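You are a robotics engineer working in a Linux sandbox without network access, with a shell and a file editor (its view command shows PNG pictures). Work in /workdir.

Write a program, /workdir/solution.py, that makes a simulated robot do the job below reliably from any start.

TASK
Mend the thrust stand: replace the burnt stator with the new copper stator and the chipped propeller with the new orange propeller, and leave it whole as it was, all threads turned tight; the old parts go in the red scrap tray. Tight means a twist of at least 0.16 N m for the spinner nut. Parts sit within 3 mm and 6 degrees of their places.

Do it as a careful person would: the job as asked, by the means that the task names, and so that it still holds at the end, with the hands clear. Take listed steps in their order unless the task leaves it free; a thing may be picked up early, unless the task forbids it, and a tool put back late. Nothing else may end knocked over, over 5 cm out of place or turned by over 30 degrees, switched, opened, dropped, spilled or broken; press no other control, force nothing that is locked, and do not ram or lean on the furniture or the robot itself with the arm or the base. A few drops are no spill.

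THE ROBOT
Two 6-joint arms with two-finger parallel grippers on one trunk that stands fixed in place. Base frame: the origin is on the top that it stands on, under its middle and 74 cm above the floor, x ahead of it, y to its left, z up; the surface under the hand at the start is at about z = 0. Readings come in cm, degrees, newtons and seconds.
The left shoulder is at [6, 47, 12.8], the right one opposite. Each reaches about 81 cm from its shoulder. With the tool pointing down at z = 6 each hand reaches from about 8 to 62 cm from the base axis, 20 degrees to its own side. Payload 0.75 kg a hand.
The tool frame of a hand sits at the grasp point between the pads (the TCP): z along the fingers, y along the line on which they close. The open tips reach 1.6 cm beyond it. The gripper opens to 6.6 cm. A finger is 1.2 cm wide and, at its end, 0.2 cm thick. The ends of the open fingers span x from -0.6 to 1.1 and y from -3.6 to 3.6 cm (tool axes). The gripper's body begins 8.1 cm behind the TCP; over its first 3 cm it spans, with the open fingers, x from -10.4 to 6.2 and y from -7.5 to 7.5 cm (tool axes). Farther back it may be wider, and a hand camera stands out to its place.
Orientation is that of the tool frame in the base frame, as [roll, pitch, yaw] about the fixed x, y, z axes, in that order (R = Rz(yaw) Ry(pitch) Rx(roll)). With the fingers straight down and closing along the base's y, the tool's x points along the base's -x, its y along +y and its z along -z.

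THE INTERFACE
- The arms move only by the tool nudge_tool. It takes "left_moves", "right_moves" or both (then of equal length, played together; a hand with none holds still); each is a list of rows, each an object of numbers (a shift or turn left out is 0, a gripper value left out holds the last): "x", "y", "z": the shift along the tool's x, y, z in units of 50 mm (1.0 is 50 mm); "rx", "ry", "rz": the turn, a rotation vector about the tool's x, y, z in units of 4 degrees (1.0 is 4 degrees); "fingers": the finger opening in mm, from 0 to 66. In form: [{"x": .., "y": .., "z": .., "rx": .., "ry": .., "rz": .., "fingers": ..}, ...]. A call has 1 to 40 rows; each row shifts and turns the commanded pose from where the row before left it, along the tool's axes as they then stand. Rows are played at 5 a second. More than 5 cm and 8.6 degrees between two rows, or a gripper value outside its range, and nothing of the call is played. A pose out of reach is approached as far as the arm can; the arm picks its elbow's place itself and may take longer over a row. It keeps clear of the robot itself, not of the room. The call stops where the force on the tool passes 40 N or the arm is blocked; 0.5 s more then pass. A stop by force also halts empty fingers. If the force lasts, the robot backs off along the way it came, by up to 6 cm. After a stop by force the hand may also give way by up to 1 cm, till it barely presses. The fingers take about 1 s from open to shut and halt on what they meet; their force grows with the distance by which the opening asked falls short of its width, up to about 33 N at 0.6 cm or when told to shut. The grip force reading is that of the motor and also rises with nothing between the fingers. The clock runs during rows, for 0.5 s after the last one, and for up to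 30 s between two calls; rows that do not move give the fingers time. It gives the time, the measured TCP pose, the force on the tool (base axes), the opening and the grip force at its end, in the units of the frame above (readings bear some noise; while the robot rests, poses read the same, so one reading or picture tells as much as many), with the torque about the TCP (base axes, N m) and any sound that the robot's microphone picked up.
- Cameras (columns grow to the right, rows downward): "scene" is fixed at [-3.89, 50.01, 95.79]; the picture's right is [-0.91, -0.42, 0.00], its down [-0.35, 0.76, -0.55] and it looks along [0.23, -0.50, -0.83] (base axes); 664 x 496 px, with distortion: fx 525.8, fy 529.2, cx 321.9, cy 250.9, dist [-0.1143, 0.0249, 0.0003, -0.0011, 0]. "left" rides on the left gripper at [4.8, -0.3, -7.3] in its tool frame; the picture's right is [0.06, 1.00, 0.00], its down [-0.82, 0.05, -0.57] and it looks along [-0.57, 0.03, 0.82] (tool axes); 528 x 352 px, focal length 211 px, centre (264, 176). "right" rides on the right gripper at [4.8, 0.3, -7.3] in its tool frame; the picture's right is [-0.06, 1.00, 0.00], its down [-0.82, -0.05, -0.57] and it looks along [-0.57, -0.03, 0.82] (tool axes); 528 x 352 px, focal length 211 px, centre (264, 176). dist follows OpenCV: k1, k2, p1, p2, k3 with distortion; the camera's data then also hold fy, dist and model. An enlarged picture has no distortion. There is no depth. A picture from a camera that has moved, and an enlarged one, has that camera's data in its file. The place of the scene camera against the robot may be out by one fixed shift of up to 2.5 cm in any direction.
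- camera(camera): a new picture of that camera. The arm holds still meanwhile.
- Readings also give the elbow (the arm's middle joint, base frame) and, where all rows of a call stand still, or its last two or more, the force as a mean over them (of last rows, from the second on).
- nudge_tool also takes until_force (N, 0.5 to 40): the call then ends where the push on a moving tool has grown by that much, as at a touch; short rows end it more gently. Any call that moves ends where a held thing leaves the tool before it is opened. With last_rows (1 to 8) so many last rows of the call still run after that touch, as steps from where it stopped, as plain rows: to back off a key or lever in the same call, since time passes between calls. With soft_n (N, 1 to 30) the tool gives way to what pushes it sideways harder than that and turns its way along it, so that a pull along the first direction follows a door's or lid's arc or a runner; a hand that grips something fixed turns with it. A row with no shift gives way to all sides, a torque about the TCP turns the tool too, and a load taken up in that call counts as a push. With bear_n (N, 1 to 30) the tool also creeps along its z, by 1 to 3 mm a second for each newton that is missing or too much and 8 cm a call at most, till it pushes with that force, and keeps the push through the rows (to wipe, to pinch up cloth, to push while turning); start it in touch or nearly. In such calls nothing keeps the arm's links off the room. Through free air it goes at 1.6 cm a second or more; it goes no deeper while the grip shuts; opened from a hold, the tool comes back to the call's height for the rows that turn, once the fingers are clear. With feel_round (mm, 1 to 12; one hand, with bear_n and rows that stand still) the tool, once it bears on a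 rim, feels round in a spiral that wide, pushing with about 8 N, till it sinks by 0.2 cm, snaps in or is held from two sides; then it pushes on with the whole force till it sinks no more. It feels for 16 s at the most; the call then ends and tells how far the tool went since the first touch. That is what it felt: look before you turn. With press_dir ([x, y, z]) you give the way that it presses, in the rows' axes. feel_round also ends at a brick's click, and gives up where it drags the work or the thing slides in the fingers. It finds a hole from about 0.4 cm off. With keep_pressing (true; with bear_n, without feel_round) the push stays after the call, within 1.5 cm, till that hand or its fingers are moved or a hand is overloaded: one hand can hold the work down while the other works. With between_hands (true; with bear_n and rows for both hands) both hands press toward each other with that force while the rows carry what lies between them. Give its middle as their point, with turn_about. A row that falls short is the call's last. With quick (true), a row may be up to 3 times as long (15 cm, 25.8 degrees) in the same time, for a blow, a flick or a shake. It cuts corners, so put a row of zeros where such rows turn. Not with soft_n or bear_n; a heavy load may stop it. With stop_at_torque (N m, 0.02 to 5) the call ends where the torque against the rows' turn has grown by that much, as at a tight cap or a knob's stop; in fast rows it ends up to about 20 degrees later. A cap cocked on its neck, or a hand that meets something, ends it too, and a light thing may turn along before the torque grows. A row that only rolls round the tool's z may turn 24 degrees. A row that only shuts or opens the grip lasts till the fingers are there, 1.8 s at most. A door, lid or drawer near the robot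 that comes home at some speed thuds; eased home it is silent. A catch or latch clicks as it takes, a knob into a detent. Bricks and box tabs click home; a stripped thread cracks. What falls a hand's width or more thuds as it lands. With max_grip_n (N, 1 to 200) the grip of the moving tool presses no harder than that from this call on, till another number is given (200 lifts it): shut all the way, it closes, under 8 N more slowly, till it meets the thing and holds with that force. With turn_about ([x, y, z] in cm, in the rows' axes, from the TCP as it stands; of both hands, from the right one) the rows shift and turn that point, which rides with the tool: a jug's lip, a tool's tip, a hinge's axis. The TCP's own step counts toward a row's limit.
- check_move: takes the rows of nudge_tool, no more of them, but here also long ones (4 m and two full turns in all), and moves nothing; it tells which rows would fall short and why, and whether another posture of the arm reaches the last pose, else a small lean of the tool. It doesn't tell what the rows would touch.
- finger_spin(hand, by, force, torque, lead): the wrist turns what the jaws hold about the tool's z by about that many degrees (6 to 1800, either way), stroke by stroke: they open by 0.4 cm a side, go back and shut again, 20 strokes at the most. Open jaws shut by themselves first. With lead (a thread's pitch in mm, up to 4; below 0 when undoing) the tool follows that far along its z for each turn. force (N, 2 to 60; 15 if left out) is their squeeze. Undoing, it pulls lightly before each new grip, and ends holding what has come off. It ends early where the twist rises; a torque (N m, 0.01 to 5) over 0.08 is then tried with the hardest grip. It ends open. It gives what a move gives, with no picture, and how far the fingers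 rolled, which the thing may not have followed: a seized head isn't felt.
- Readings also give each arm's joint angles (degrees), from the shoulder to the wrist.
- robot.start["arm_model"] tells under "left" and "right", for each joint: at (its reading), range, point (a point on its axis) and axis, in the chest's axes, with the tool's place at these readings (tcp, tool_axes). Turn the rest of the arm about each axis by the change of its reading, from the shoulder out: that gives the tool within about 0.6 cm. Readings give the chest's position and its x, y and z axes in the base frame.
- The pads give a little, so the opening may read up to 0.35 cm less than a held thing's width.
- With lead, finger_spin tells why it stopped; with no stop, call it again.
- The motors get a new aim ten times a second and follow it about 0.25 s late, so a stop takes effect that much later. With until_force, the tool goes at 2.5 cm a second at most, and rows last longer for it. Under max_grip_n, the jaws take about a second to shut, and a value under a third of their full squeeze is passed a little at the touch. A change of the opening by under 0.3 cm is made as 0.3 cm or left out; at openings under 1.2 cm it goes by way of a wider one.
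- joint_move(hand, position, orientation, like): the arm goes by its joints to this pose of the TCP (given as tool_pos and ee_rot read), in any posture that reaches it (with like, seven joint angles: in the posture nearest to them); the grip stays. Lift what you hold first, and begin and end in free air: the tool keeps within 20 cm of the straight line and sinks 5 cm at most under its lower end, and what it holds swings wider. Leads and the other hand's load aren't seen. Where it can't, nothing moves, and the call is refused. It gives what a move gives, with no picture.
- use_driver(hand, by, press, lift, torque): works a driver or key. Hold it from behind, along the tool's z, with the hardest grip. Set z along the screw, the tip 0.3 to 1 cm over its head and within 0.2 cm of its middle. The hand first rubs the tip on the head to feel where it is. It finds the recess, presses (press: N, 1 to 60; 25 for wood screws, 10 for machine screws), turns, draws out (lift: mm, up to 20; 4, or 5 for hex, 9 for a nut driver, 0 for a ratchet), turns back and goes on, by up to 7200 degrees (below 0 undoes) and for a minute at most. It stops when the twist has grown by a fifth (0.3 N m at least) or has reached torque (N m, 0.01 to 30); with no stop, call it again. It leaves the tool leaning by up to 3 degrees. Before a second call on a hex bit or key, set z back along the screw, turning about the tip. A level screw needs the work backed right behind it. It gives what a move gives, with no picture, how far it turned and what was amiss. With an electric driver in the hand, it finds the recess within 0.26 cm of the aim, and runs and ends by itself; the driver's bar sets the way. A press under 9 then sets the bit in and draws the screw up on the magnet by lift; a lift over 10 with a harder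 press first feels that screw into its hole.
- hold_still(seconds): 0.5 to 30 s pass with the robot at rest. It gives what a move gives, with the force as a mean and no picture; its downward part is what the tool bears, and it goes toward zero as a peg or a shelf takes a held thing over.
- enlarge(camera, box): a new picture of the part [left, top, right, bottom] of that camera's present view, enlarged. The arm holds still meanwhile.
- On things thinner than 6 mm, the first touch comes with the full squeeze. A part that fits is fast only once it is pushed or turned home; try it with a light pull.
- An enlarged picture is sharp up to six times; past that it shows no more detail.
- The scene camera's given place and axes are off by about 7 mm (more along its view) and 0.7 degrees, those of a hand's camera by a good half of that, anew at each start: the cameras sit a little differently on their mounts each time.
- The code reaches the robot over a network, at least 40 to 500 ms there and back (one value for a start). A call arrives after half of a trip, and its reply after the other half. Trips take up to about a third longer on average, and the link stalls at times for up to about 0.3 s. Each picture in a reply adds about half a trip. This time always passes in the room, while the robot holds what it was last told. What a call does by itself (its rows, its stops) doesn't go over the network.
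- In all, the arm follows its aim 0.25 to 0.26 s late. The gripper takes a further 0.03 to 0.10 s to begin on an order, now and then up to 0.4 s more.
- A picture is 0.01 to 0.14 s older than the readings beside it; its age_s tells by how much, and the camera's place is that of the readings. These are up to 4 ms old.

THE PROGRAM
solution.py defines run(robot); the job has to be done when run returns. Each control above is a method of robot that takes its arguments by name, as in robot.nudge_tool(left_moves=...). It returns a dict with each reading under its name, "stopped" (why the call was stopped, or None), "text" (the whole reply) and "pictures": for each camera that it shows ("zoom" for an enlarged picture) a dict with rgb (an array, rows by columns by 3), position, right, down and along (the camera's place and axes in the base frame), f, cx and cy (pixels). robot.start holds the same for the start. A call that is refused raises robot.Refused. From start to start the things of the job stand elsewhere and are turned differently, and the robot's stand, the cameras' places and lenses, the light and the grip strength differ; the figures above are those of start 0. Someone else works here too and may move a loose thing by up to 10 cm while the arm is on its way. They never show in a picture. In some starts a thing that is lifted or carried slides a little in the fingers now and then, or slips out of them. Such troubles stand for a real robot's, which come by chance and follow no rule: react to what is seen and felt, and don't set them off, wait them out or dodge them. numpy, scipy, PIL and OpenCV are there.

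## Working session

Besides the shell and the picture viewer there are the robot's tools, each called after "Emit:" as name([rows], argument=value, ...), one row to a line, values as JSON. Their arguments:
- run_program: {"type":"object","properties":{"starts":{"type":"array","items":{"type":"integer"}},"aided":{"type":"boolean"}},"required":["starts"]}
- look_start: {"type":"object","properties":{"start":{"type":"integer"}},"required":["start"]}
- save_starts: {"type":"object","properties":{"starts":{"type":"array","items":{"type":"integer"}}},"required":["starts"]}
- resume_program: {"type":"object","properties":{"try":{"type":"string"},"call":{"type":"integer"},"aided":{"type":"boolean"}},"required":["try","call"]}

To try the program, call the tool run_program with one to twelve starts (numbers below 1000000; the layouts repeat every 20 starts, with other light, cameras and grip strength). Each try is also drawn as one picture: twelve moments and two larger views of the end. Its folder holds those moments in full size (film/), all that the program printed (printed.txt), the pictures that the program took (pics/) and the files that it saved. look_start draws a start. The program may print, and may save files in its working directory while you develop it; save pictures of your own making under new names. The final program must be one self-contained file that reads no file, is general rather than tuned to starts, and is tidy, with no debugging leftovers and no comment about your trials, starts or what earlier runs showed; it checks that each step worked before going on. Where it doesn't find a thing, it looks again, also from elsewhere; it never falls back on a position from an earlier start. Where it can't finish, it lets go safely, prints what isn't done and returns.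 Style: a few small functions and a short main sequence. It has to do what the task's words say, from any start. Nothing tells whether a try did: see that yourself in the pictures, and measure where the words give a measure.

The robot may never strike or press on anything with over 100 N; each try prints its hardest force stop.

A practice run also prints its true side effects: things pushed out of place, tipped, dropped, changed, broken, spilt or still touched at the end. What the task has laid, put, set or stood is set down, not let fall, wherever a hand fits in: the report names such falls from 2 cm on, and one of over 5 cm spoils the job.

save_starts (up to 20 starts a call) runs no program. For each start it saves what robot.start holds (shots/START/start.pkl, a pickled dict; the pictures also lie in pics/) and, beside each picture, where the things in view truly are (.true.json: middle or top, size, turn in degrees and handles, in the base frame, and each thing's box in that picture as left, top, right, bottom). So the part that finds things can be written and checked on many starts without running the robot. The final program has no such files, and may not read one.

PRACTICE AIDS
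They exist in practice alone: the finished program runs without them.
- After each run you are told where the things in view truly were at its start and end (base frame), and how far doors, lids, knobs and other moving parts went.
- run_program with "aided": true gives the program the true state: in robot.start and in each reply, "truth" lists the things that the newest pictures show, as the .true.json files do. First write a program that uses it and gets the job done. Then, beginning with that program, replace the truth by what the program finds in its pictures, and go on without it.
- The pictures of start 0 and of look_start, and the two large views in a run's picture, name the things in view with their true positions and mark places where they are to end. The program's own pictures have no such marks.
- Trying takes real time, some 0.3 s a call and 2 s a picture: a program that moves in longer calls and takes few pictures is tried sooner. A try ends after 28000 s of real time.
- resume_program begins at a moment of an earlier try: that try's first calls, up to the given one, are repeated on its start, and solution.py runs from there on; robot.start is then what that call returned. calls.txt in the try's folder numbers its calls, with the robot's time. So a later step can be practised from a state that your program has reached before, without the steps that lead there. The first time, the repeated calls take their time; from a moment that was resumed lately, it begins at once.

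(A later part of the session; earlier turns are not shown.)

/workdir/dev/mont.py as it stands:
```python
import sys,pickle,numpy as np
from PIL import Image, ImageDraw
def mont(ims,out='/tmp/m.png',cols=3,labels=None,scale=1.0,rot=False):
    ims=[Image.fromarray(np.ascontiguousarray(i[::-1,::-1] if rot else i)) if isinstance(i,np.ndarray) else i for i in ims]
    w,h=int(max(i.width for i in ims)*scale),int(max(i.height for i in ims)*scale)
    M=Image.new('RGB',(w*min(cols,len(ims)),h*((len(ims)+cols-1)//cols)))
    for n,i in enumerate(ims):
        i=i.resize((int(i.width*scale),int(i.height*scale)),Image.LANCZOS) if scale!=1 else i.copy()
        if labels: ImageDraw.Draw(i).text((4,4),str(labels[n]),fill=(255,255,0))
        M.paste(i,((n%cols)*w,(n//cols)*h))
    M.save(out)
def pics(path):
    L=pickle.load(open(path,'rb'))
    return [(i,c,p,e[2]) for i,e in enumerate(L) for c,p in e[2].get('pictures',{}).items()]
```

Emit:
run_program(starts=[312,313,314,315,316,317,318,319,320,321,322,323])

```text
start 312: the program ran to its end; ended at 1178 s after 642 calls; force stops 0; side effects: none; picture: runs/050_start312/film.png
truly, at the start (base frame, cm): new copper stator middle [49.0, -5.1, 1.2], turned 56.0 degrees; motor bell middle [35.0, 2.0, 8.5], turned -90.0 degrees; knurled drive hub middle [35.0, 2.0, 10.7], turned -90.0 degrees; new orange propeller middle [23.6, -17.2, 0.6], turned -65.0 degrees; red prop washer middle [35.0, 2.0, 12.8], turned -90.0 degrees; spinner nut middle [35.0, 2.0, 14.9], turned -90.0 degrees; chipped propeller middle [35.0, 2.0, 11.9], turned -90.0 degrees; red scrap tray top [38.8, 32.3, 0.4], turned -71.0 degrees; red scrap tray middle [38.8, 32.3, 1.5], turned -71.0 degrees
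truly, at the end (base frame, cm): new copper stator middle [35.0, 2.0, 7.8], turned 90.0 degrees; motor bell middle [35.0, 2.1, 8.5], turned -92.0 degrees; knurled drive hub middle [35.0, 2.0, 10.7], turned -90.0 degrees; new orange propeller middle [35.0, 1.9, 11.9], turned 89.0 degrees; red prop washer middle [35.0, 2.0, 12.8], turned -91.0 degrees; spinner nut middle [35.0, 2.0, 14.9], turned 75.0 degrees; burnt stator middle [40.6, 32.9, 1.6], turned 20.0 degrees; chipped propeller middle [35.6, 31.1, 1.0], turned -69.0 degrees; red scrap tray middle [38.8, 32.3, 1.5], turned -71.0 degrees
Trying again: the motor bell has been moved
The thrust stand is mended.

start 313: the program ran to its end; ended at 1227 s after 624 calls; force stops 0; side effects: none; picture: runs/050_start313/film.png
truly, at the start (base frame, cm): new copper stator middle [37.6, -31.9, 1.2], turned -149.0 degrees; motor bell middle [35.0, 2.0, 8.5], turned -90.0 degrees; knurled drive hub middle [35.0, 2.0, 10.7], turned -90.0 degrees; new orange propeller middle [10.2, -11.6, 0.6], turned -24.0 degrees; red prop washer middle [35.0, 2.0, 12.8], turned -90.0 degrees; spinner nut middle [35.0, 2.0, 14.9], turned -90.0 degrees; burnt stator middle [35.0, 2.0, 7.8], turned -90.0 degrees; chipped propeller middle [35.0, 2.0, 11.9], turned -90.0 degrees; red scrap tray top [33.3, 33.0, 0.4], turned -79.0 degrees; red scrap tray middle [33.3, 33.0, 1.5], turned -79.0 degrees
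truly, at the end (base frame, cm): new copper stator middle [35.0, 2.0, 7.8], turned -30.0 degrees; motor bell middle [35.0, 2.1, 8.5], turned -90.0 degrees; knurled drive hub middle [35.0, 1.9, 10.7], turned -56.0 degrees; new orange propeller middle [35.0, 2.0, 11.9], turned -92.0 degrees; red prop washer middle [35.0, 2.0, 12.8], turned -23.0 degrees; spinner nut middle [35.0, 2.0, 14.9], turned 97.0 degrees; burnt stator middle [35.5, 33.1, 1.6], turned 10.0 degrees; chipped propeller middle [30.1, 32.3, 1.0], turned -80.0 degrees; red scrap tray top [33.3, 33.0, 0.4], turned -79.0 degrees; red scrap tray middle [33.3, 33.0, 1.5], turned -79.0 degrees
The thrust stand is mended.

start 314: the program ran to its end; ended at 559 s after 379 calls; force stops 0; side effects: none; picture: runs/050_start314/film.png
truly, at the start (base frame, cm): new copper stator middle [25.3, -18.8, 1.2], turned 27.0 degrees; motor bell middle [30.0, -3.0, 8.5], turned -90.0 degrees; knurled drive hub middle [30.0, -3.0, 10.7], turned -90.0 degrees; new orange propeller middle [20.1, -41.0, 0.6], turned 73.0 degrees; red prop washer middle [30.0, -3.0, 12.8], turned -90.0 degrees; spinner nut middle [30.0, -3.0, 14.9], turned -90.0 degrees; burnt stator middle [30.0, -3.0, 7.8], turned -90.0 degrees; chipped propeller middle [30.0, -3.0, 11.9], turned -90.0 degrees; red scrap tray top [38.1, 28.8, 0.4], turned -86.0 degrees; thrust stand leaflet middle [59.0, -14.7, 13.3], turned -79.0 degrees; red scrap tray middle [38.1, 28.8, 1.5], turned -86.0 degrees
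truly, at the end (base frame, cm): new copper stator middle [25.2, -18.8, 1.2], turned 27.0 degrees; motor bell middle [30.0, -3.0, 8.5], turned -90.0 degrees; knurled drive hub middle [30.0, -3.0, 10.7], turned -90.0 degrees; new orange propeller middle [20.1, -41.0, 0.6], turned 73.0 degrees; red prop washer middle [25.1, -15.5, 1.3], turned 7.0 degrees; spinner nut middle [16.5, -10.3, 1.7], turned 13.0 degrees; chipped propeller middle [29.9, -3.0, 11.9], turned -90.0 degrees; red scrap tray middle [38.1, 28.8, 1.5], turned -86.0 degrees; thrust stand leaflet middle [59.0, -14.7, 13.3], turned -79.0 degrees
Trying again: the red prop washer has slipped from the fingers
Stopped: the red prop washer is not to be found
Not done: put aside the red prop washer; scrap the chipped propeller; put aside the knurled drive hub; put aside the motor bell; scrap the burnt stator; mount the new copper stator; mount the motor bell; mount the knurled drive hub; mount the new orange propeller; mount the red prop washer; mount the spinner nut

start 315: the program ran to its end; ended at 928 s after 519 calls; force stops 0; side effects: none; picture: runs/050_start315/film.png
truly, at the start (base frame, cm): new copper stator middle [18.5, -13.0, 1.2], turned 28.0 degrees; motor bell middle [30.0, -8.0, 8.5], turned -90.0 degrees; knurled drive hub middle [30.0, -8.0, 10.7], turned -90.0 degrees; new orange propeller middle [29.8, -41.6, 0.6], turned -5.0 degrees; red prop washer middle [30.0, -8.0, 12.8], turned -90.0 degrees; spinner nut middle [30.0, -8.0, 14.9], turned -90.0 degrees; burnt stator middle [30.0, -8.0, 7.8], turned -90.0 degrees; chipped propeller middle [30.0, -8.0, 11.9], turned -90.0 degrees; red scrap tray top [35.4, 20.8, 0.4], turned -68.0 degrees;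 red scrap tray middle [35.4, 20.8, 1.5], turned -68.0 degrees; thrust stand leaflet middle [62.6, -4.4, 13.3], turned -94.0 degrees
truly, at the end (base frame, cm): new copper stator middle [30.0, -7.9, 7.8], turned 30.0 degrees; motor bell middle [30.0, -8.0, 8.5], turned -90.0 degrees; knurled drive hub middle [30.0, -8.0, 10.7], turned -62.0 degrees; new orange propeller middle [29.9, -8.0, 11.9], turned 90.0 degrees; red prop washer middle [30.0, -8.0, 12.8], turned -76.0 degrees; spinner nut middle [30.0, -8.0, 14.9], turned 107.0 degrees; burnt stator middle [37.6, 21.9, 1.6], turned 22.0 degrees; chipped propeller middle [32.4, 19.3, 1.0], turned 113.0 degrees; red scrap tray middle [35.4, 20.8, 1.5], turned -68.0 degrees
The thrust stand is mended.

start 316: the program ran to its end; ended at 1107 s after 612 calls; force stops 0; side effects: none; picture: runs/050_start316/film.png
truly, at the start (base frame, cm): new copper stator middle [14.2, -27.2, 1.2], turned 12.0 degrees; motor bell middle [30.0, -3.0, 8.5], turned -90.0 degrees; knurled drive hub middle [30.0, -3.0, 10.7], turned -90.0 degrees; new orange propeller middle [33.0, -26.1, 0.6], turned 3.0 degrees; red prop washer middle [30.0, -3.0, 12.8], turned -90.0 degrees; spinner nut middle [30.0, -3.0, 14.9], turned -90.0 degrees; burnt stator middle [30.0, -3.0, 7.8], turned -90.0 degrees; chipped propeller middle [30.0, -3.0, 11.9], turned -90.0 degrees; red scrap tray top [33.7, 26.5, 0.4], turned -115.0 degrees; red scrap tray middle [33.7, 26.5, 1.5], turned -115.0 degrees
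truly, at the end (base frame, cm): new copper stator middle [30.0, -3.0, 7.8], turned 0.0 degrees; motor bell middle [30.0, -3.0, 8.5], turned -90.0 degrees; knurled drive hub middle [30.0, -3.0, 10.7], turned -90.0 degrees; new orange propeller middle [30.0, -3.0, 11.9], turned 86.0 degrees; red prop washer middle [30.0, -3.1, 12.8], turned -90.0 degrees; spinner nut middle [30.0, -3.0, 14.9], turned 112.0 degrees; burnt stator middle [31.3, 27.7, 1.6], turned -26.0 degrees; chipped propeller middle [36.2, 25.4, 1.0], turned -114.0 degrees; red scrap tray top [33.7, 26.5, 0.4], turned -115.0 degrees; red scrap tray middle [33.7, 26.5, 1.5], turned -115.0 degrees
The thrust stand is mended.

start 317: the program ran to its end; ended at 1212 s after 629 calls; force stops 0; side effects: none; picture: runs/050_start317/film.png
truly, at the start (base frame, cm): new copper stator middle [51.2, -25.8, 1.2], turned 79.0 degrees; motor bell middle [35.0, -3.0, 8.5], turned -90.0 degrees; knurled drive hub middle [35.0, -3.0, 10.7], turned -90.0 degrees; new orange propeller middle [31.5, -18.2, 0.6], turned 157.0 degrees; red prop washer middle [35.0, -3.0, 12.8], turned -90.0 degrees; spinner nut middle [35.0, -3.0, 14.9], turned -90.0 degrees; burnt stator middle [35.0, -3.0, 7.8], turned -90.0 degrees; chipped propeller middle [35.0, -3.0, 11.9], turned -90.0 degrees; red scrap tray top [34.9, 30.6, 0.4], turned -120.0 degrees; red scrap tray middle [34.9, 30.6, 1.5], turned -120.0 degrees; thrust stand leaflet middle [63.2, 2.9, 13.3], turned -94.0 degrees
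truly, at the end (base frame, cm): new copper stator middle [35.0, -3.0, 7.8], turned 90.0 degrees; motor bell middle [35.0, -2.9, 8.5], turned -90.0 degrees; knurled drive hub middle [35.0, -3.0, 10.7], turned -126.0 degrees; new orange propeller middle [35.0, -3.0, 11.9], turned 90.0 degrees; red prop washer middle [35.1, -3.0, 12.8], turned -98.0 degrees; spinner nut middle [35.0, -3.0, 14.9], turned 51.0 degrees; burnt stator middle [32.5, 32.1, 1.6], turned -30.0 degrees; chipped propeller middle [37.3, 29.1, 1.0], turned -120.0 degrees; red scrap tray top [34.9, 30.6, 0.4], turned -120.0 degrees; red scrap tray middle [34.9, 30.6, 1.5], turned -120.0 degrees
Trying again: the knurled drive hub has been moved
Trying again: the new orange propeller has slipped from the fingers
The thrust stand is mended.

start 318: the program ran to its end; ended at 965 s after 528 calls; force stops 0; side effects: none; picture: runs/050_start318/film.png
truly, at the start (base frame, cm): new copper stator middle [9.8, -28.3, 1.2], turned 59.0 degrees; motor bell middle [30.0, -8.0, 8.5], turned -90.0 degrees; knurled drive hub middle [30.0, -8.0, 10.7], turned -90.0 degrees; new orange propeller middle [38.0, -24.4, 0.6], turned -133.0 degrees; red prop washer middle [30.0, -8.0, 12.8], turned -90.0 degrees; spinner nut middle [30.0, -8.0, 14.9], turned -90.0 degrees; burnt stator middle [30.0, -8.0, 7.8], turned -90.0 degrees; chipped propeller middle [30.0, -8.0, 11.9], turned -90.0 degrees; red scrap tray top [31.2, 28.0, 0.4], turned -79.0 degrees; red scrap tray middle [31.2, 28.0, 1.5], turned -79.0 degrees; thrust stand leaflet middle [64.1, -15.1, 13.3], turned -97.0 degrees
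truly, at the end (base frame, cm): new copper stator middle [30.0, -8.0, 7.8], turned 60.0 degrees; motor bell middle [30.0, -7.9, 8.5], turned -89.0 degrees; knurled drive hub middle [30.0, -8.0, 10.7], turned -90.0 degrees; new orange propeller middle [30.0, -8.0, 11.9], turned -91.0 degrees; red prop washer middle [30.0, -8.0, 12.8], turned -79.0 degrees; spinner nut middle [30.0, -8.0, 14.9], turned 42.0 degrees; burnt stator middle [33.8, 28.0, 1.6], turned 10.0 degrees; chipped propeller middle [28.4, 27.0, 1.0], turned -77.0 degrees; red scrap tray top [31.2, 28.0, 0.4], turned -79.0 degrees; red scrap tray middle [31.2, 28.0, 1.5], turned -79.0 degrees; thrust stand leaflet middle [64.1, -15.1, 13.3], turned -97.0 degrees
The thrust stand is mended.

start 319: the program ran to its end; ended at 1037 s after 596 calls; force stops 0; side effects: none; picture: runs/050_start319/film.png
truly, at the start (base frame, cm): new copper stator middle [26.2, -23.3, 1.2], turned -33.0 degrees; motor bell middle [35.0, -3.0, 8.5], turned -90.0 degrees; knurled drive hub middle [35.0, -3.0, 10.7], turned -90.0 degrees; new orange propeller middle [23.8, -33.8, 0.6], turned -156.0 degrees; red prop washer middle [35.0, -3.0, 12.8], turned -90.0 degrees; spinner nut middle [35.0, -3.0, 14.9], turned -90.0 degrees; burnt stator middle [35.0, -3.0, 7.8], turned -90.0 degrees; chipped propeller middle [35.0, -3.0, 11.9], turned -90.0 degrees; red scrap tray top [33.5, 24.9, 0.4], turned -80.0 degrees; red scrap tray middle [33.5, 24.9, 1.5], turned -80.0 degrees; thrust stand leaflet middle [65.7, -0.4, 13.3], turned -88.0 degrees
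truly, at the end (base frame, cm): new copper stator middle [35.0, -3.0, 7.8], turned 0.0 degrees; motor bell middle [35.0, -2.9, 8.5], turned -91.0 degrees; knurled drive hub middle [35.0, -3.1, 10.7], turned -91.0 degrees; new orange propeller middle [35.0, -2.9, 11.9], turned -91.0 degrees; red prop washer middle [35.0, -3.0, 12.8], turned -90.0 degrees; spinner nut middle [35.0, -3.0, 14.9], turned -47.0 degrees; burnt stator middle [35.7, 24.8, 1.6], turned 11.0 degrees; chipped propeller middle [30.2, 23.8, 1.0], turned -78.0 degrees; red scrap tray middle [33.5, 24.9, 1.5], turned -80.0 degrees
The thrust stand is mended.

start 320: the program ran to its end; ended at 940 s after 551 calls; force stops 0; side effects: none; picture: runs/050_start320/film.png
truly, at the start (base frame, cm): new copper stator middle [15.0, -18.6, 1.2], turned 33.0 degrees; motor bell middle [30.0, -8.0, 8.5], turned -90.0 degrees; knurled drive hub middle [30.0, -8.0, 10.7], turned -90.0 degrees; new orange propeller middle [32.9, -29.7, 0.6], turned -126.0 degrees; red prop washer middle [30.0, -8.0, 12.8], turned -90.0 degrees; spinner nut middle [30.0, -8.0, 14.9], turned -90.0 degrees; burnt stator middle [30.0, -8.0, 7.8], turned -90.0 degrees; chipped propeller middle [30.0, -8.0, 11.9], turned -90.0 degrees; red scrap tray top [38.4, 26.3, 0.4], turned -89.0 degrees; red scrap tray middle [38.4, 26.3, 1.5], turned -89.0 degrees; thrust stand leaflet middle [60.5, -1.8, 13.3], turned -87.0 degrees
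truly, at the end (base frame, cm): new copper stator middle [30.0, -8.0, 7.8], turned 30.0 degrees; motor bell middle [30.0, -7.9, 8.5], turned -90.0 degrees; knurled drive hub middle [30.0, -8.0, 10.7], turned -90.0 degrees; new orange propeller middle [30.0, -8.0, 11.9], turned -90.0 degrees; red prop washer middle [30.0, -8.0, 12.8], turned -61.0 degrees; spinner nut middle [30.0, -8.0, 14.9], turned 23.0 degrees; burnt stator middle [40.9, 25.9, 1.6], turned 0.0 degrees; chipped propeller middle [35.2, 25.9, 1.0], turned -90.0 degrees; red scrap tray middle [38.4, 26.3, 1.5], turned -89.0 degrees
The thrust stand is mended.

start 321: the program ran to its end; ended at 1071 s after 551 calls; force stops 0; side effects: none; picture: runs/050_start321/film.png
truly, at the start (base frame, cm): new copper stator middle [41.4, -34.5, 1.2], turned -23.0 degrees; motor bell middle [35.0, -3.0, 8.5], turned -90.0 degrees; knurled drive hub middle [35.0, -3.0, 10.7], turned -90.0 degrees; new orange propeller middle [16.7, -20.3, 0.6], turned -155.0 degrees; red prop washer middle [35.0, -3.0, 12.8], turned -90.0 degrees; spinner nut middle [35.0, -3.0, 14.9], turned -90.0 degrees; burnt stator middle [35.0, -3.0, 7.8], turned -90.0 degrees; chipped propeller middle [35.0, -3.0, 11.9], turned -90.0 degrees; red scrap tray top [30.3, 27.8, 0.4], turned -89.0 degrees; red scrap tray middle [30.3, 27.8, 1.5], turned -89.0 degrees; thrust stand leaflet middle [67.7, -14.5, 13.3], turned -85.0 degrees
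truly, at the end (base frame, cm): new copper stator middle [35.0, -3.0, 7.8], turned 30.0 degrees; motor bell middle [34.9, -3.0, 8.5], turned -90.0 degrees; knurled drive hub middle [35.0, -2.9, 10.7], turned -90.0 degrees; new orange propeller middle [35.0, -3.0, 11.9], turned -91.0 degrees; red prop washer middle [35.0, -3.0, 12.8], turned -90.0 degrees; spinner nut middle [35.0, -3.0, 14.9], turned 54.0 degrees; burnt stator middle [27.7, 28.0, 1.6], turned 0.0 degrees; chipped propeller middle [33.3, 28.0, 1.0], turned -90.0 degrees; red scrap tray top [30.3, 27.8, 0.4], turned -89.0 degrees; red scrap tray middle [30.3, 27.8, 1.5], turned -89.0 degrees
The thrust stand is mended.

start 322: the program ran to its end; ended at 1091 s after 608 calls; force stops 0; side effects: none; picture: runs/050_start322/film.png
truly, at the start (base frame, cm): new copper stator middle [24.6, -16.4, 1.2], turned -163.0 degrees; motor bell middle [25.0, 2.0, 8.5], turned -90.0 degrees; knurled drive hub middle [25.0, 2.0, 10.7], turned -90.0 degrees; new orange propeller middle [27.2, -30.2, 0.6], turned 174.0 degrees; red prop washer middle [25.0, 2.0, 12.8], turned -90.0 degrees; spinner nut middle [25.0, 2.0, 14.9], turned -90.0 degrees; burnt stator middle [25.0, 2.0, 7.8], turned -90.0 degrees; chipped propeller middle [25.0, 2.0, 11.9], turned -90.0 degrees; red scrap tray top [30.5, 29.5, 0.4], turned -91.0 degrees; red scrap tray middle [30.5, 29.5, 1.5], turned -91.0 degrees; thrust stand leaflet middle [54.7, -8.5, 13.3], turned -88.0 degrees
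truly, at the end (base frame, cm): new copper stator middle [24.9, 2.0, 7.8], turned -150.0 degrees; motor bell middle [25.0, 2.0, 8.5], turned -91.0 degrees; knurled drive hub middle [25.0, 2.0, 10.7], turned -89.0 degrees; new orange propeller middle [25.0, 2.0, 11.9], turned -91.0 degrees; red prop washer middle [25.0, 2.1, 12.8], turned -96.0 degrees; spinner nut middle [25.0, 2.0, 14.9], turned -167.0 degrees; burnt stator middle [33.0, 29.6, 1.6], turned 0.0 degrees; chipped propeller middle [27.5, 29.4, 1.0], turned -90.0 degrees; red scrap tray top [30.5, 29.5, 0.4], turned -91.0 degrees; red scrap tray middle [30.5, 29.5, 1.5], turned -91.0 degrees; thrust stand leaflet middle [54.7, -8.5, 13.3], turned -88.0 degrees
Trying again: the new copper stator has been moved
Trying again: the new copper stator has slipped from the fingers
The thrust stand is mended.

start 323: the program ran to its end; ended at 1049 s after 598 calls; force stops 0; side effects: none; picture: runs/050_start323/film.png
truly, at the start (base frame, cm): new copper stator middle [25.1, -29.8, 1.2], turned 38.0 degrees; motor bell middle [30.0, 2.0, 8.5], turned -90.0 degrees; knurled drive hub middle [30.0, 2.0, 10.7], turned -90.0 degrees; new orange propeller middle [31.2, -11.7, 0.6], turned -170.0 degrees; red prop washer middle [30.0, 2.0, 12.8], turned -90.0 degrees; spinner nut middle [30.0, 2.0, 14.9], turned -90.0 degrees; burnt stator middle [30.0, 2.0, 7.8], turned -90.0 degrees; chipped propeller middle [30.0, 2.0, 11.9], turned -90.0 degrees; red scrap tray top [45.2, 29.6, 0.4], turned -110.0 degrees; thrust stand leaflet middle [58.0, -13.1, 13.3], turned -84.0 degrees; red scrap tray middle [45.2, 29.6, 1.5], turned -110.0 degrees
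truly, at the end (base frame, cm): new copper stator middle [30.0, 1.9, 7.8], turned 30.0 degrees; motor bell middle [30.0, 2.0, 8.5], turned -91.0 degrees; knurled drive hub middle [30.0, 2.0, 10.7], turned -90.0 degrees; new orange propeller middle [30.0, 2.0, 11.9], turned -91.0 degrees; red prop washer middle [29.9, 2.0, 12.8], turned 179.0 degrees; spinner nut middle [30.0, 2.0, 14.9], turned 157.0 degrees; burnt stator middle [47.4, 28.2, 1.6], turned -20.0 degrees; chipped propeller middle [42.3, 30.1, 1.0], turned -109.0 degrees; red scrap tray top [45.2, 29.6, 0.4], turned -110.0 degrees; red scrap tray middle [45.2, 29.6, 1.5], turned -110.0 degrees; thrust stand leaflet middle [58.0, -13.1, 13.3], turned -84.0 degrees
The thrust stand is mended.
```

```bash
cd /workdir && grep -l "slipped" runs/*/printed.txt | while read f; do d=$(dirname $f); if grep -q "def _drop\|DROP\|drop" $d/solution.py 2>/dev/null && grep -qi "random\|emul" $d/solution.py; then e=EMU; else e=real; fi; echo "$d $e $(grep -o 'the [a-z ]* has slipped' $f | sed 's/the //; s/ has slipped//' | tr '\n' ';') $(grep -c mended $f)"; done | grep real; ls runs/050_start314/pics | grep png | tr '\n' ' ' | cut -c 900-2200; cat dev/drop3.py
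```

```text
runs/016_start101 real new copper stator; 1
runs/017_start100 real burnt stator;red prop washer; 1
runs/019_start113 real spinner nut; 1
runs/019_start114 real motor bell; 0
runs/020_start114 real motor bell; 1
runs/020_start140 real motor bell;burnt stator; 1
runs/020_start141 real motor bell; 1
runs/020_start147 real motor bell; 0
runs/024_start152 real motor bell; 1
runs/024_start160 real red prop washer; 0
runs/025_start165 real motor bell; 0
runs/038_start202 real burnt stator; 1
runs/049_start210 real chipped propeller; 1
runs/049_start5061 real new copper stator; 1
runs/049_start5069 real red prop washer; 1
runs/049_start5078 real motor bell; 1
runs/050_start314 real red prop washer; 0
runs/050_start317 real new orange propeller; 1
runs/050_start322 real new copper stator; 1
1_left.png 244_zoom.png 245_zoom.png 246_left.png 248_left.png 250_left.png 253_left.png 255_left.png 257_left.png 259_left.png 263_right.png 265_right.png 267_right.png 270_right.png 272_right.png 274_right.png 279_zoom.png 280_zoom.png 281_left.png 286_zoom.png 287_zoom.png 288_right.png 292_zoom.png 293_zoom.png 294_left.png 297_zoom.png 298_zoom.png 299_left.png 302_zoom.png 303_zoom.png 304_left.png 307_left.png 309_left.png 311_left.png 313_left.png 315_left.png 317_left.png 320_right.png 323_right.png 326_right.png 328_right.png 331_right.png 333_right.png 338_zoom.png 339_zoom.png 340_left.png 343_zoom.png 344_zoom.png 345_left.png 349_zoom.png 350_zoom.png 351_left.png 354_zoom.png 355_zoom.png 356_left.png 359_zoom.png 360_zoom.png 361_left.png 363_left.png 365_left.png 367_left.png 369_left.png 371_left.png 373_left.png 377_right.png 379_right.png 381_right.png 383_right.png 386_right.png 389_right.png 394_zoom.png 395_zoom.png 397_left.png 401_zoom.png 402_zoom.png 403_right.png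 408_zoom.png 409_zoom.png 410_left.png 413_zoom.png 414_zoom.png 415_left.png 418_zoom.png 419_zoom.png 421_left.png 


# ---- dev: emulated slips of random parts at random moments of a carry ----
_trace(Job, 'turn_over', True); _trace(Job, 'overturned', extra=lambda s, r: 'truth %s' % LOG.truth.get('motor bell'))
_follow, _S = Arm.follow, {}
def _follow2(self, path, free=True):
    if self.part and not _S:
        rng = np.random.default_rng(int(abs(self.error.sum() * 1e6)))
        _S.update(rng=rng, parts=list(rng.choice([NUT, WASHER, OLD_PROP, HUB, OLD_STATOR, NEW_PROP, NEW_STATOR, WASHER, HUB, NUT], 2, replace=False)))
    if self.part and self.part in _S['parts'] and free and len(path) > 3 and self.load()[2, 3] > 1.0:
        if _S['rng'].random() < 0.22:
            k = int(_S['rng'].integers(1, len(path))); part = self.part; _S['parts'].remove(part)
            _follow(self, path[:k], False); where = self.load()[:3, 3].round(1)
            self.fingers(part.width + 1.6); self.robot.hold_still(seconds=1)
            raise Lost('emulated slip of the %s at %s' % (part.name, where))
    return _follow(self, path, free)
Arm.follow = _follow2
```

View /workdir/runs/050_start314/film.png

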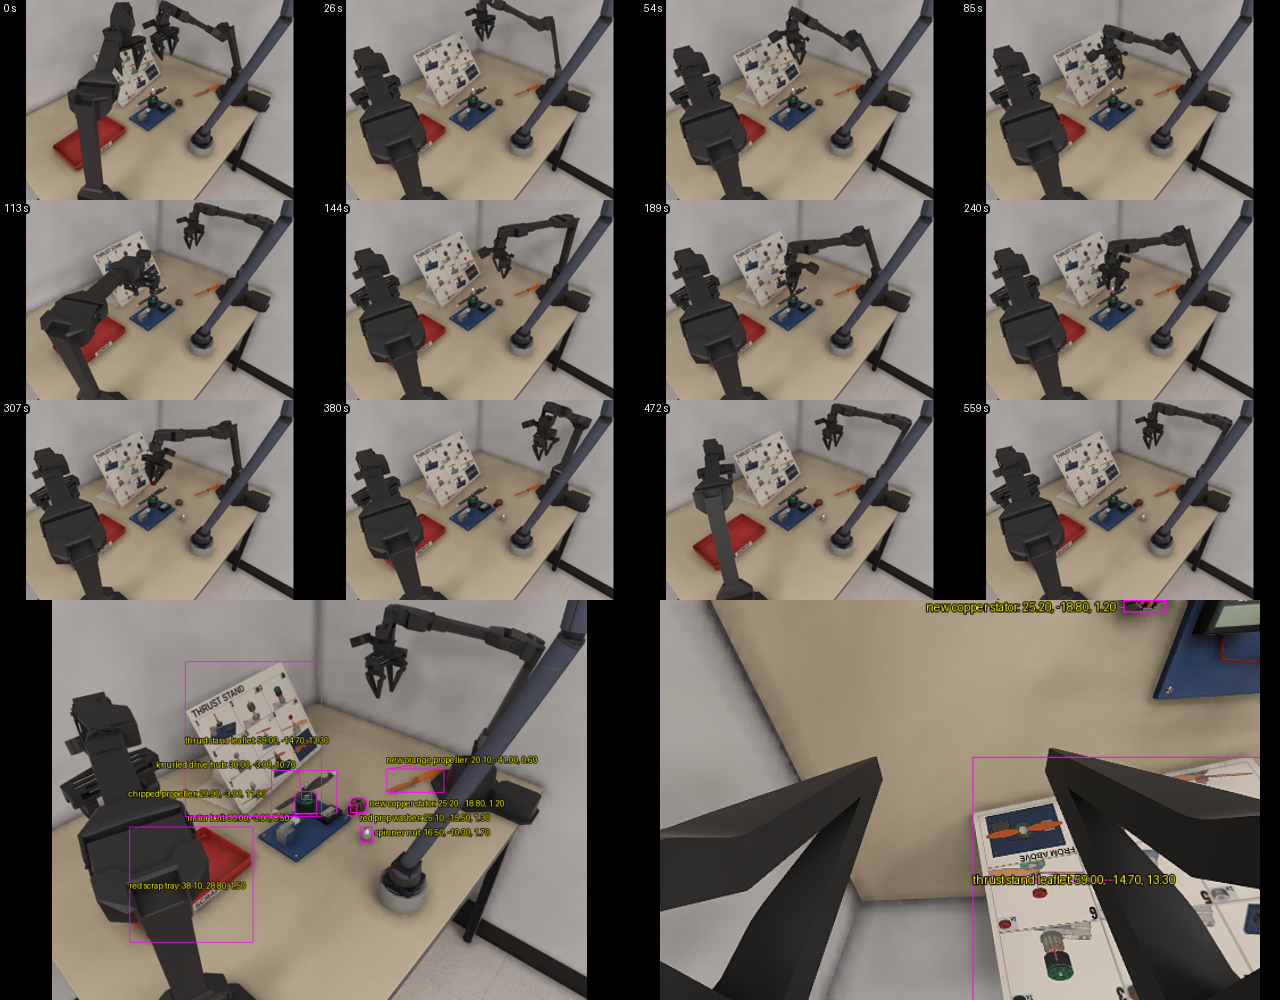

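```bash
cd /workdir && ls runs/050_start314/pics | grep png | awk -F_ '$1>190 && $1<246' | tr '\n' ' '; cat runs/024_start160/printed.txt | cut -c1-200;  cat runs/027*/printed.txt | grep -v "^ *\[" | cut -c1-140; python3 - <<'E'
import sys,glob; sys.path.insert(0,'dev')
from mont import *
from PIL import Image
fs=[f for f in sorted(glob.glob('runs/050_start314/pics/*.png')) if 205<int(f.split('/')[-1][:3])<246][:20]
mont([Image.open(f).convert('RGB').resize((528,352)) for f in fs],cols=4,labels=[f.split('/')[-1] for f in fs],scale=0.75)
E
```

```text
193_zoom.png 199_zoom.png 204_zoom.png 212_right.png 215_right.png 219_right.png 222_zoom.png 223_zoom.png 224_right.png 228_zoom.png 229_zoom.png 230_left.png 234_zoom.png 235_zoom.png 236_left.png 239_zoom.png 240_zoom.png 241_left.png 244_zoom.png 245_zoom.png    [call 195 nudge_tool stopped: stopped in row 4 (right hand): the held thing left the tool; the commanded pose is now the measured one]
Trying again: the red prop washer has slipped from the fingers
Trying again: the right hand cannot reach its goal
Trying again: the right hand cannot reach its goal
Trying again: the right hand cannot reach its goal
Trying again: the right hand cannot reach its goal
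Trying again: the right hand cannot reach its goal
Trying again: the right hand cannot reach its goal
Trying again: the right hand cannot reach its goal
Trying again: the right hand cannot reach its goal
Trying again: the right hand cannot reach its goal
Stopped: the red prop washer cannot be brought to its place
Not done: put aside the red prop washer; scrap the chipped propeller; put aside the knurled drive hub; put aside the motor bell; scrap the burnt stator; mount the new copper stator; mount the motor be
Trying again: emulated slip of the spinner nut at [25.90 -5.00 17.60]
Trying again: the new orange propeller has been moved
Trying again: the new orange propeller has slipped from the fingers
The thrust stand is mended.
Trying again: emulated slip of the spinner nut at [ 31.60 -25.40   3.70]
Stopped: the spinner nut is not to be found
Not done: put aside the spinner nut; put aside the red prop washer; scrap the chipped propeller; put aside the knurled drive hub; put aside 
Trying again: emulated slip of the burnt stator at [ 30.30  26.90   1.90]
Trying again: emulated slip of the new copper stator at [ 14.60 -26.30  13.30]
The thrust stand is mended.
Trying again: emulated slip of the burnt stator at [ 31.90  30.40   1.80]
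Trying again: the burnt stator has been moved
Trying again: emulated slip of the new orange propeller at [32.70 -7.80 18.50]
The thrust stand is mended.
Trying again: emulated slip of the knurled drive hub at [28.60 -9.50 18.10]
Stopped: the knurled drive hub is not to be found
Not done: put aside the knurled drive hub; put aside the motor bell; scrap the burnt stator; mount the new copper stator; mount the motor be
Trying again: emulated slip of the red prop washer at [ 21.40 -11.00   1.50]
Trying again: the motor bell has slipped from the fingers
The thrust stand is mended.
Trying again: emulated slip of the new copper stator at [31.40 -7.90 14.80]
Trying again: emulated slip of the red prop washer at [ 25.60 -22.90  18.10]
The thrust stand is mended.
Trying again: the red prop washer has been moved
Trying again: emulated slip of the red prop washer at [ 33.60 -10.30  18.00]
Stopped: the red prop washer is not to be found
Not done: mount the red prop washer; mount the spinner nut
Trying again: the knurled drive hub has been moved
Trying again: emulated slip of the knurled drive hub at [ 16.80  15.20  18.30]
The thrust stand is mended.
Trying again: emulated slip of the chipped propeller at [ 42.10  30.00   1.70]
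Trying again: the motor bell has slipped from the fingers
Trying again: the motor bell has slipped from the fingers
Trying again: the right hand cannot reach its goal
Trying again: the right hand cannot reach its goal
Trying again: the right hand cannot reach its goal
Trying again: the right hand cannot reach its goal
Trying again: the right hand cannot reach its goal
Trying again: the right hand cannot reach its goal
Trying again: the right hand cannot reach its goal
Stopped: the motor bell cannot be brought to its place
Not done: put aside the motor bell; scrap the burnt stator; mount the new copper stator; mount the motor bell; mount the knurled drive hub; 
The hands could not be taken away: the right hand cannot reach its goal
Trying again: emulated slip of the new copper stator at [ 51.10 -29.80  13.30]
The thrust stand is mended.
Trying again: emulated slip of the knurled drive hub at [ 35.20 -25.80   3.70]
Trying again: emulated slip of the red prop washer at [ 22.70 -13.00   3.50]
The thrust stand is mended.
```

View /tmp/m.png

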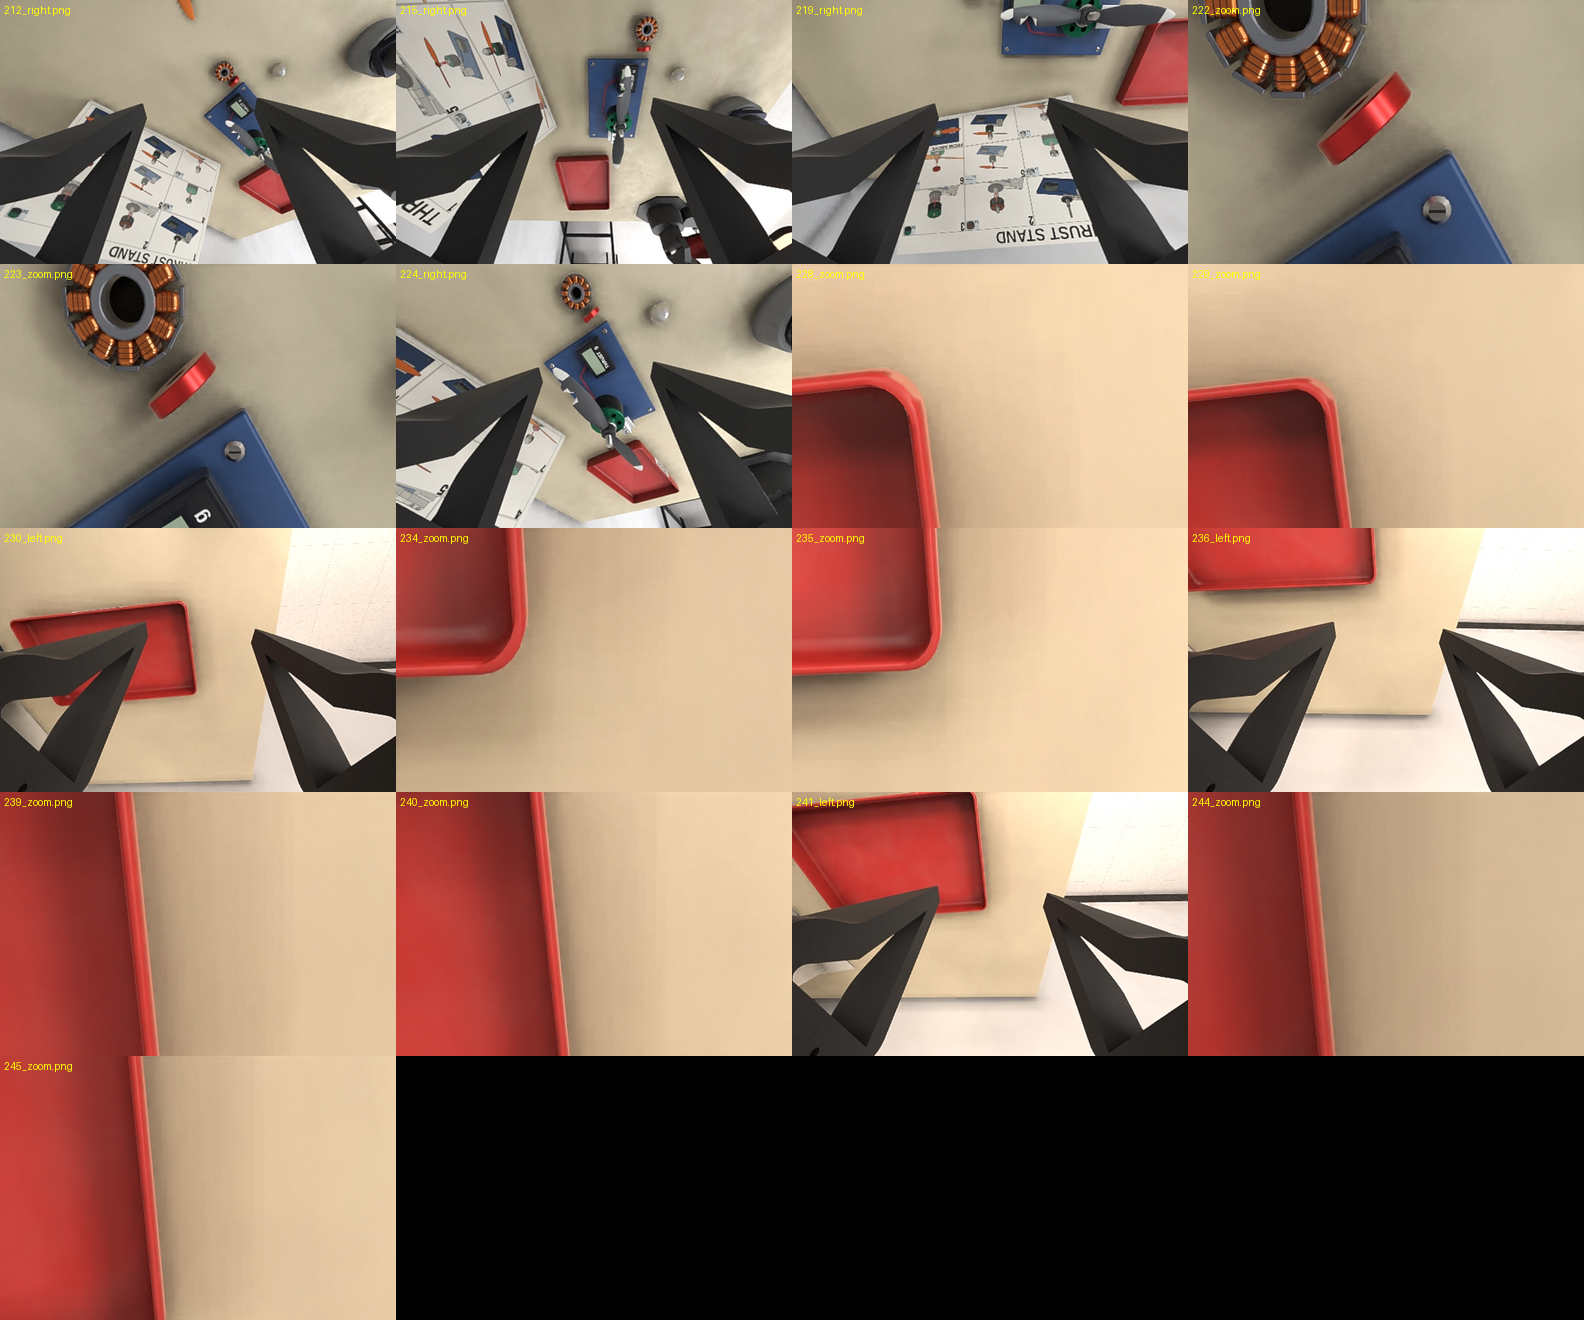

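```bash
cd /workdir && cat dev/wrap.py dev/flip.py dev/debug.py dev/edit.py; cat /tmp/res.py
```

```text
# ---- dev wrapper ----
import pickle as _pickle, time as _time, traceback as _tb, sys as _sys, zlib as _zlib
np.set_printoptions(suppress=True, linewidth=220, precision=2, floatmode='fixed', sign=' ')
class _Log:
    def __init__(s, robot, past=()):
        s._r = robot; s.Refused = robot.Refused; s.past = list(past); s.start = past[0][2] if past else robot.start
        s.log = [('start', {}, s.start)]; s.truth = {}; s.note(s.start)
    def note(s, r):
        for t in r.get('truth') or []:
            if 'centre' in t: s.truth[t['name']] = t
    def __getattr__(s, name):
        def call(**k):
            r = s.past[len(s.log)][2] if len(s.log) < len(s.past) else getattr(s._r, name)(**k)
            s.log.append((name, k, r)); s.note(r)
            if r.get('stopped'): print('   [call %d %s stopped: %s]' % (len(s.log) - 1, name, r['stopped']))
            if 'sound' in r: print('   [call %d sound: %s]' % (len(s.log) - 1, r['sound']))
            return r
        return call
_run = run
def run(robot):
    past = ()
    if globals().get('RESUME'): past = _pickle.load(open('/workdir/runs/%s/log.pkl' % RESUME[0], 'rb'))[:RESUME[1] + 1]
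    for name, k in globals().get('RESUMES', ()):
        log = _pickle.load(open('/workdir/runs/%s/log.pkl' % name, 'rb'))[:k + 1]
        if abs(log[-1][2]['time_s'] - robot.start['time_s']) < 1: past = log; break
    L = _Log(robot, past); globals()['LOG'] = L
    try: _run(L)
    except Exception: _tb.print_exc(file=_sys.stdout)
    finally: _pickle.dump(L.log, open('log.pkl', 'wb'))


# ---- dev: turn the bell upside down once it has been put aside ----
_trace(Job, 'turn_over', True); _trace(Job, 'overturned', extra=lambda s, r: 'truth %s' % LOG.truth.get('motor bell'))
_aside = Job.put_aside
def _aside2(self, part):
    _aside(self, part)
    if part is BELL and not getattr(self, '_flipped', 0):
        self._flipped = 1
        self.turn_over(); self.unload()
        pick = self.pick
        def _pick(*a):
            self.pick = pick; raise Lost('emulated')
        self.pick = _pick
        _aside(self, part)
Job.put_aside = _aside2


# ---- dev debug ----
import time as _t, functools as _f
OUT = open('out.txt', 'w')
_depth = [0]; _ARMS = {}
def say(*a): print('%4d %s' % (len(LOG.log) - 1, '  ' * _depth[0]), *a, file=OUT, flush=True)
def _foot(part):
    t = LOG.truth.get(part.name)
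    return None if t is None else np.array(t['centre']) - [0, 0, part.height / 2]
def _tr(part):
    t = LOG.truth.get(part.name)
    return '-' if t is None else '%s yaw %s tilt %s' % (_foot(part), t.get('yaw'), t.get('tilt'))
def _fmt(x):
    if isinstance(x, Part): return x.name
    if isinstance(x, Arm): return x.side
    if isinstance(x, View): return 'view'
    if isinstance(x, np.ndarray) and x.shape == (4, 4):
        z = x[:3, 2]; s = 1 if z[2] > 0 else -1
        return '<%s %.1f t%.1f>' % (x[:3, 3], heading(s * x[:3, 0]), np.degrees(np.arccos(min(1, abs(z[2])))))
    if isinstance(x, (tuple, list)): return '(%s)' % ', '.join(map(_fmt, x)) if len(x) < 5 else '[%d]' % len(x)
    if isinstance(x, float): return '%.3f' % x
    if callable(x): return getattr(x, '__name__', 'f')
    return str(x)
def _trace(cls, name, before=False, extra=None):
    if not hasattr(cls, name): return
    fn = getattr(cls, name)
    @_f.wraps(fn)
    def w(self, *a, **k):
        if before: say('>', name, *map(_fmt, a), 't=%s' % LOG.log[-1][2].get('time_s', '')); _depth[0] += 1
        try: r = fn(self, *a, **k)
        except Exception as e:
            say('!', name, repr(e)); raise
        finally: _depth[0] -= before
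        if not before or r is not None: say(name, *([] if before else map(_fmt, a)), '->', _fmt(r), extra(self, r, *a) if extra else '')
        return r
    setattr(cls, name, w)
for _nm in ('explore', 'unscrew', 'put_aside', 'scrap', 'mount', 'screw_on', 'set_down', 'slide_on', 'find', 'find_again', 'start_thread', 'withdraw'): _trace(Job, _nm, True)
_state = lambda arm: 'at %s gap %.2f F %s M %s' % (_fmt(arm.pose() @ frame(TIP)), arm.gap, arm.reply[arm.side + '_force'], arm.reply[arm.side + '_moment'][2])
_trace(Bench, 'inspect', extra=lambda s, r, part, *a: 'score %.2f truth %s' % (_last[0], _tr(part)))
_trace(Bench, 'sight_shaft', extra=lambda s, r, *a: 'score %.2f d %s' % (_last[0], (s.seen[s.arm] - s.stand)[:3, 3]))
_trace(Bench, 'find_tray', extra=lambda s, r, *a: '%s truth %s %s' % (_fmt(s.tray), LOG.truth.get('red scrap tray', {}).get('centre'), LOG.truth.get('red scrap tray', {}).get('yaw')))
for _nm in ('plan', 'sightings', 'free_spot', 'still_free', 'confirm_on_shaft'): _trace(Bench, _nm)
_trace(Bench, 'calibrate', extra=lambda s, r, arm, *a: '%s views %d err %s' % (_fmt(s.stand), len(arm.plate_views), arm.error))
_trace(Job, 'enter', extra=lambda s, r, goal, z, o: 'depth %s F %s' % ((s.arm.load() - s.as_seen(raised(goal, z - goal[2, 3])))[:3, 3], s.arm.reply[s.arm.side + '_force'][2]))
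_trace(Job, 'comes_off', extra=lambda s, r: _state(s.arm))
_trace(Arm, 'find_fingers', extra=lambda s, r: '%.2f %s' % (s.fingers_seen, (inv(s.mount) @ s.lens)[:3, 3])); _trace(Job, 'run_down', extra=lambda s, r, g: '%s' % (s.arm.load() - s.as_seen(g))[:3, 3]); _trace(Arm, 'shut_on', extra=lambda s, r, p: _state(s)); _trace(Arm, 'roll', extra=lambda s, r, *a: 'q6 %.1f %s' % (s.q[5], _state(s)))
_trace(Arm, 'settle', extra=lambda s, r, T, *a: 'miss %s tilt %.1f F %s' % ((s.pose() @ frame(TIP) - T @ frame(TIP))[:3, 3], angle_between(s.pose(), T), s.reply[s.side + '_force']))
_last = [0]; _locate = View.locate
def _loc(self, *a, **k):
    r = _locate(self, *a, **k); _last[0] = r[1]; return r
View.locate = _loc
import re
def swap(path,name,new):
    path='/workdir/src/'+path; src=open(path).read()
    m=re.search(r'^    def %s\(.*?(?=\n\n    (def|#|@) ?|\n\n\n|\Z)'%name,src,re.S|re.M); assert m,name
    tail=src[m.end():]
    open(path,'w').write(src[:m.start()]+new.strip('\n')+(tail if tail else '\n'))
def sub(path,old,new):
    path='/workdir/src/'+path; src=open(path).read(); assert src.count(old)==1,(src.count(old),old)
    open(path,'w').write(src.replace(old,new))
RESUMES=[('028_start194',404),('028_start198',403),('028_start199',450)]
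_trace(Bench, 'confirm_tumbled', extra=lambda s, r, g: '%s truth %s' % (_fmt(s.places[BELL] @ frame((0, 0, 1.65))), _tr(BELL)))
_ct = Bench.confirm_tumbled
Bench.confirm_tumbled = lambda s, g: len(LOG.log) >= len(LOG.past) and _ct(s, g)
```

```bash
cd /workdir && for d in runs/027*; do if grep -q "not to be found" $d/printed.txt; then echo $d; grep -n "inspect" $d/out.txt | tail -n 60 | grep -- "-> None" | head -3 | cut -c1-200; fi; done
```

```text
runs/027_start175
69: 172        inspect spinner nut <[ 31.50 -23.00   0.00] 0.0 t0.0> 1.600 -> None score 0.20 truth [ 33.30 -24.20  -0.40] yaw 86.0 tilt 90
71: 176        inspect spinner nut <[ 34.00 -17.00   0.00] 0.0 t0.0> 1.600 -> None score 0.14 truth [ 33.30 -24.20  -0.40] yaw 86.0 tilt 90
73: 180        inspect spinner nut <[ 33.00 -23.00   0.00] 0.0 t0.0> 1.600 -> None score 0.24 truth [ 33.30 -24.20  -0.40] yaw 86.0 tilt 90
runs/027_start178
103: 232      inspect knurled drive hub <[28.83 -7.17 10.10] 1.2 t0.0> 0.500 0.500 -> None score 0.15 truth [ 43.90 -17.70   0.00] yaw -9.0 tilt 0
105: 235      inspect knurled drive hub <[28.83 -7.17 10.10] 1.2 t0.0> 0.500 0.500 -> None score 0.16 truth [ 43.90 -17.70   0.00] yaw -9.0 tilt 0
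107: 238      inspect knurled drive hub <[28.83 -7.17 10.10] 1.2 t0.0> 0.500 0.500 -> None score 0.18 truth [ 43.90 -17.70   0.00] yaw -9.0 tilt 0
runs/027_start181
203: 440    inspect red prop washer <[ 35.03 -22.02  -0.09] 0.0 t0.0> 1.200 -> None score 0.04 truth [ 35.10 -21.90   0.05] yaw -92.0 tilt 0
219: 487        inspect red prop washer <[ 37.50 -12.00   0.00] 0.0 t0.0> 1.600 -> None score 0.11 truth [ 36.50 -12.00   1.95] yaw -79.0 tilt 90
221: 492        inspect red prop washer <[ 38.00  43.00   0.00] 0.0 t0.0> 1.600 -> None score 0.04 truth [ 36.50 -12.00   1.95] yaw -79.0 tilt 90
```

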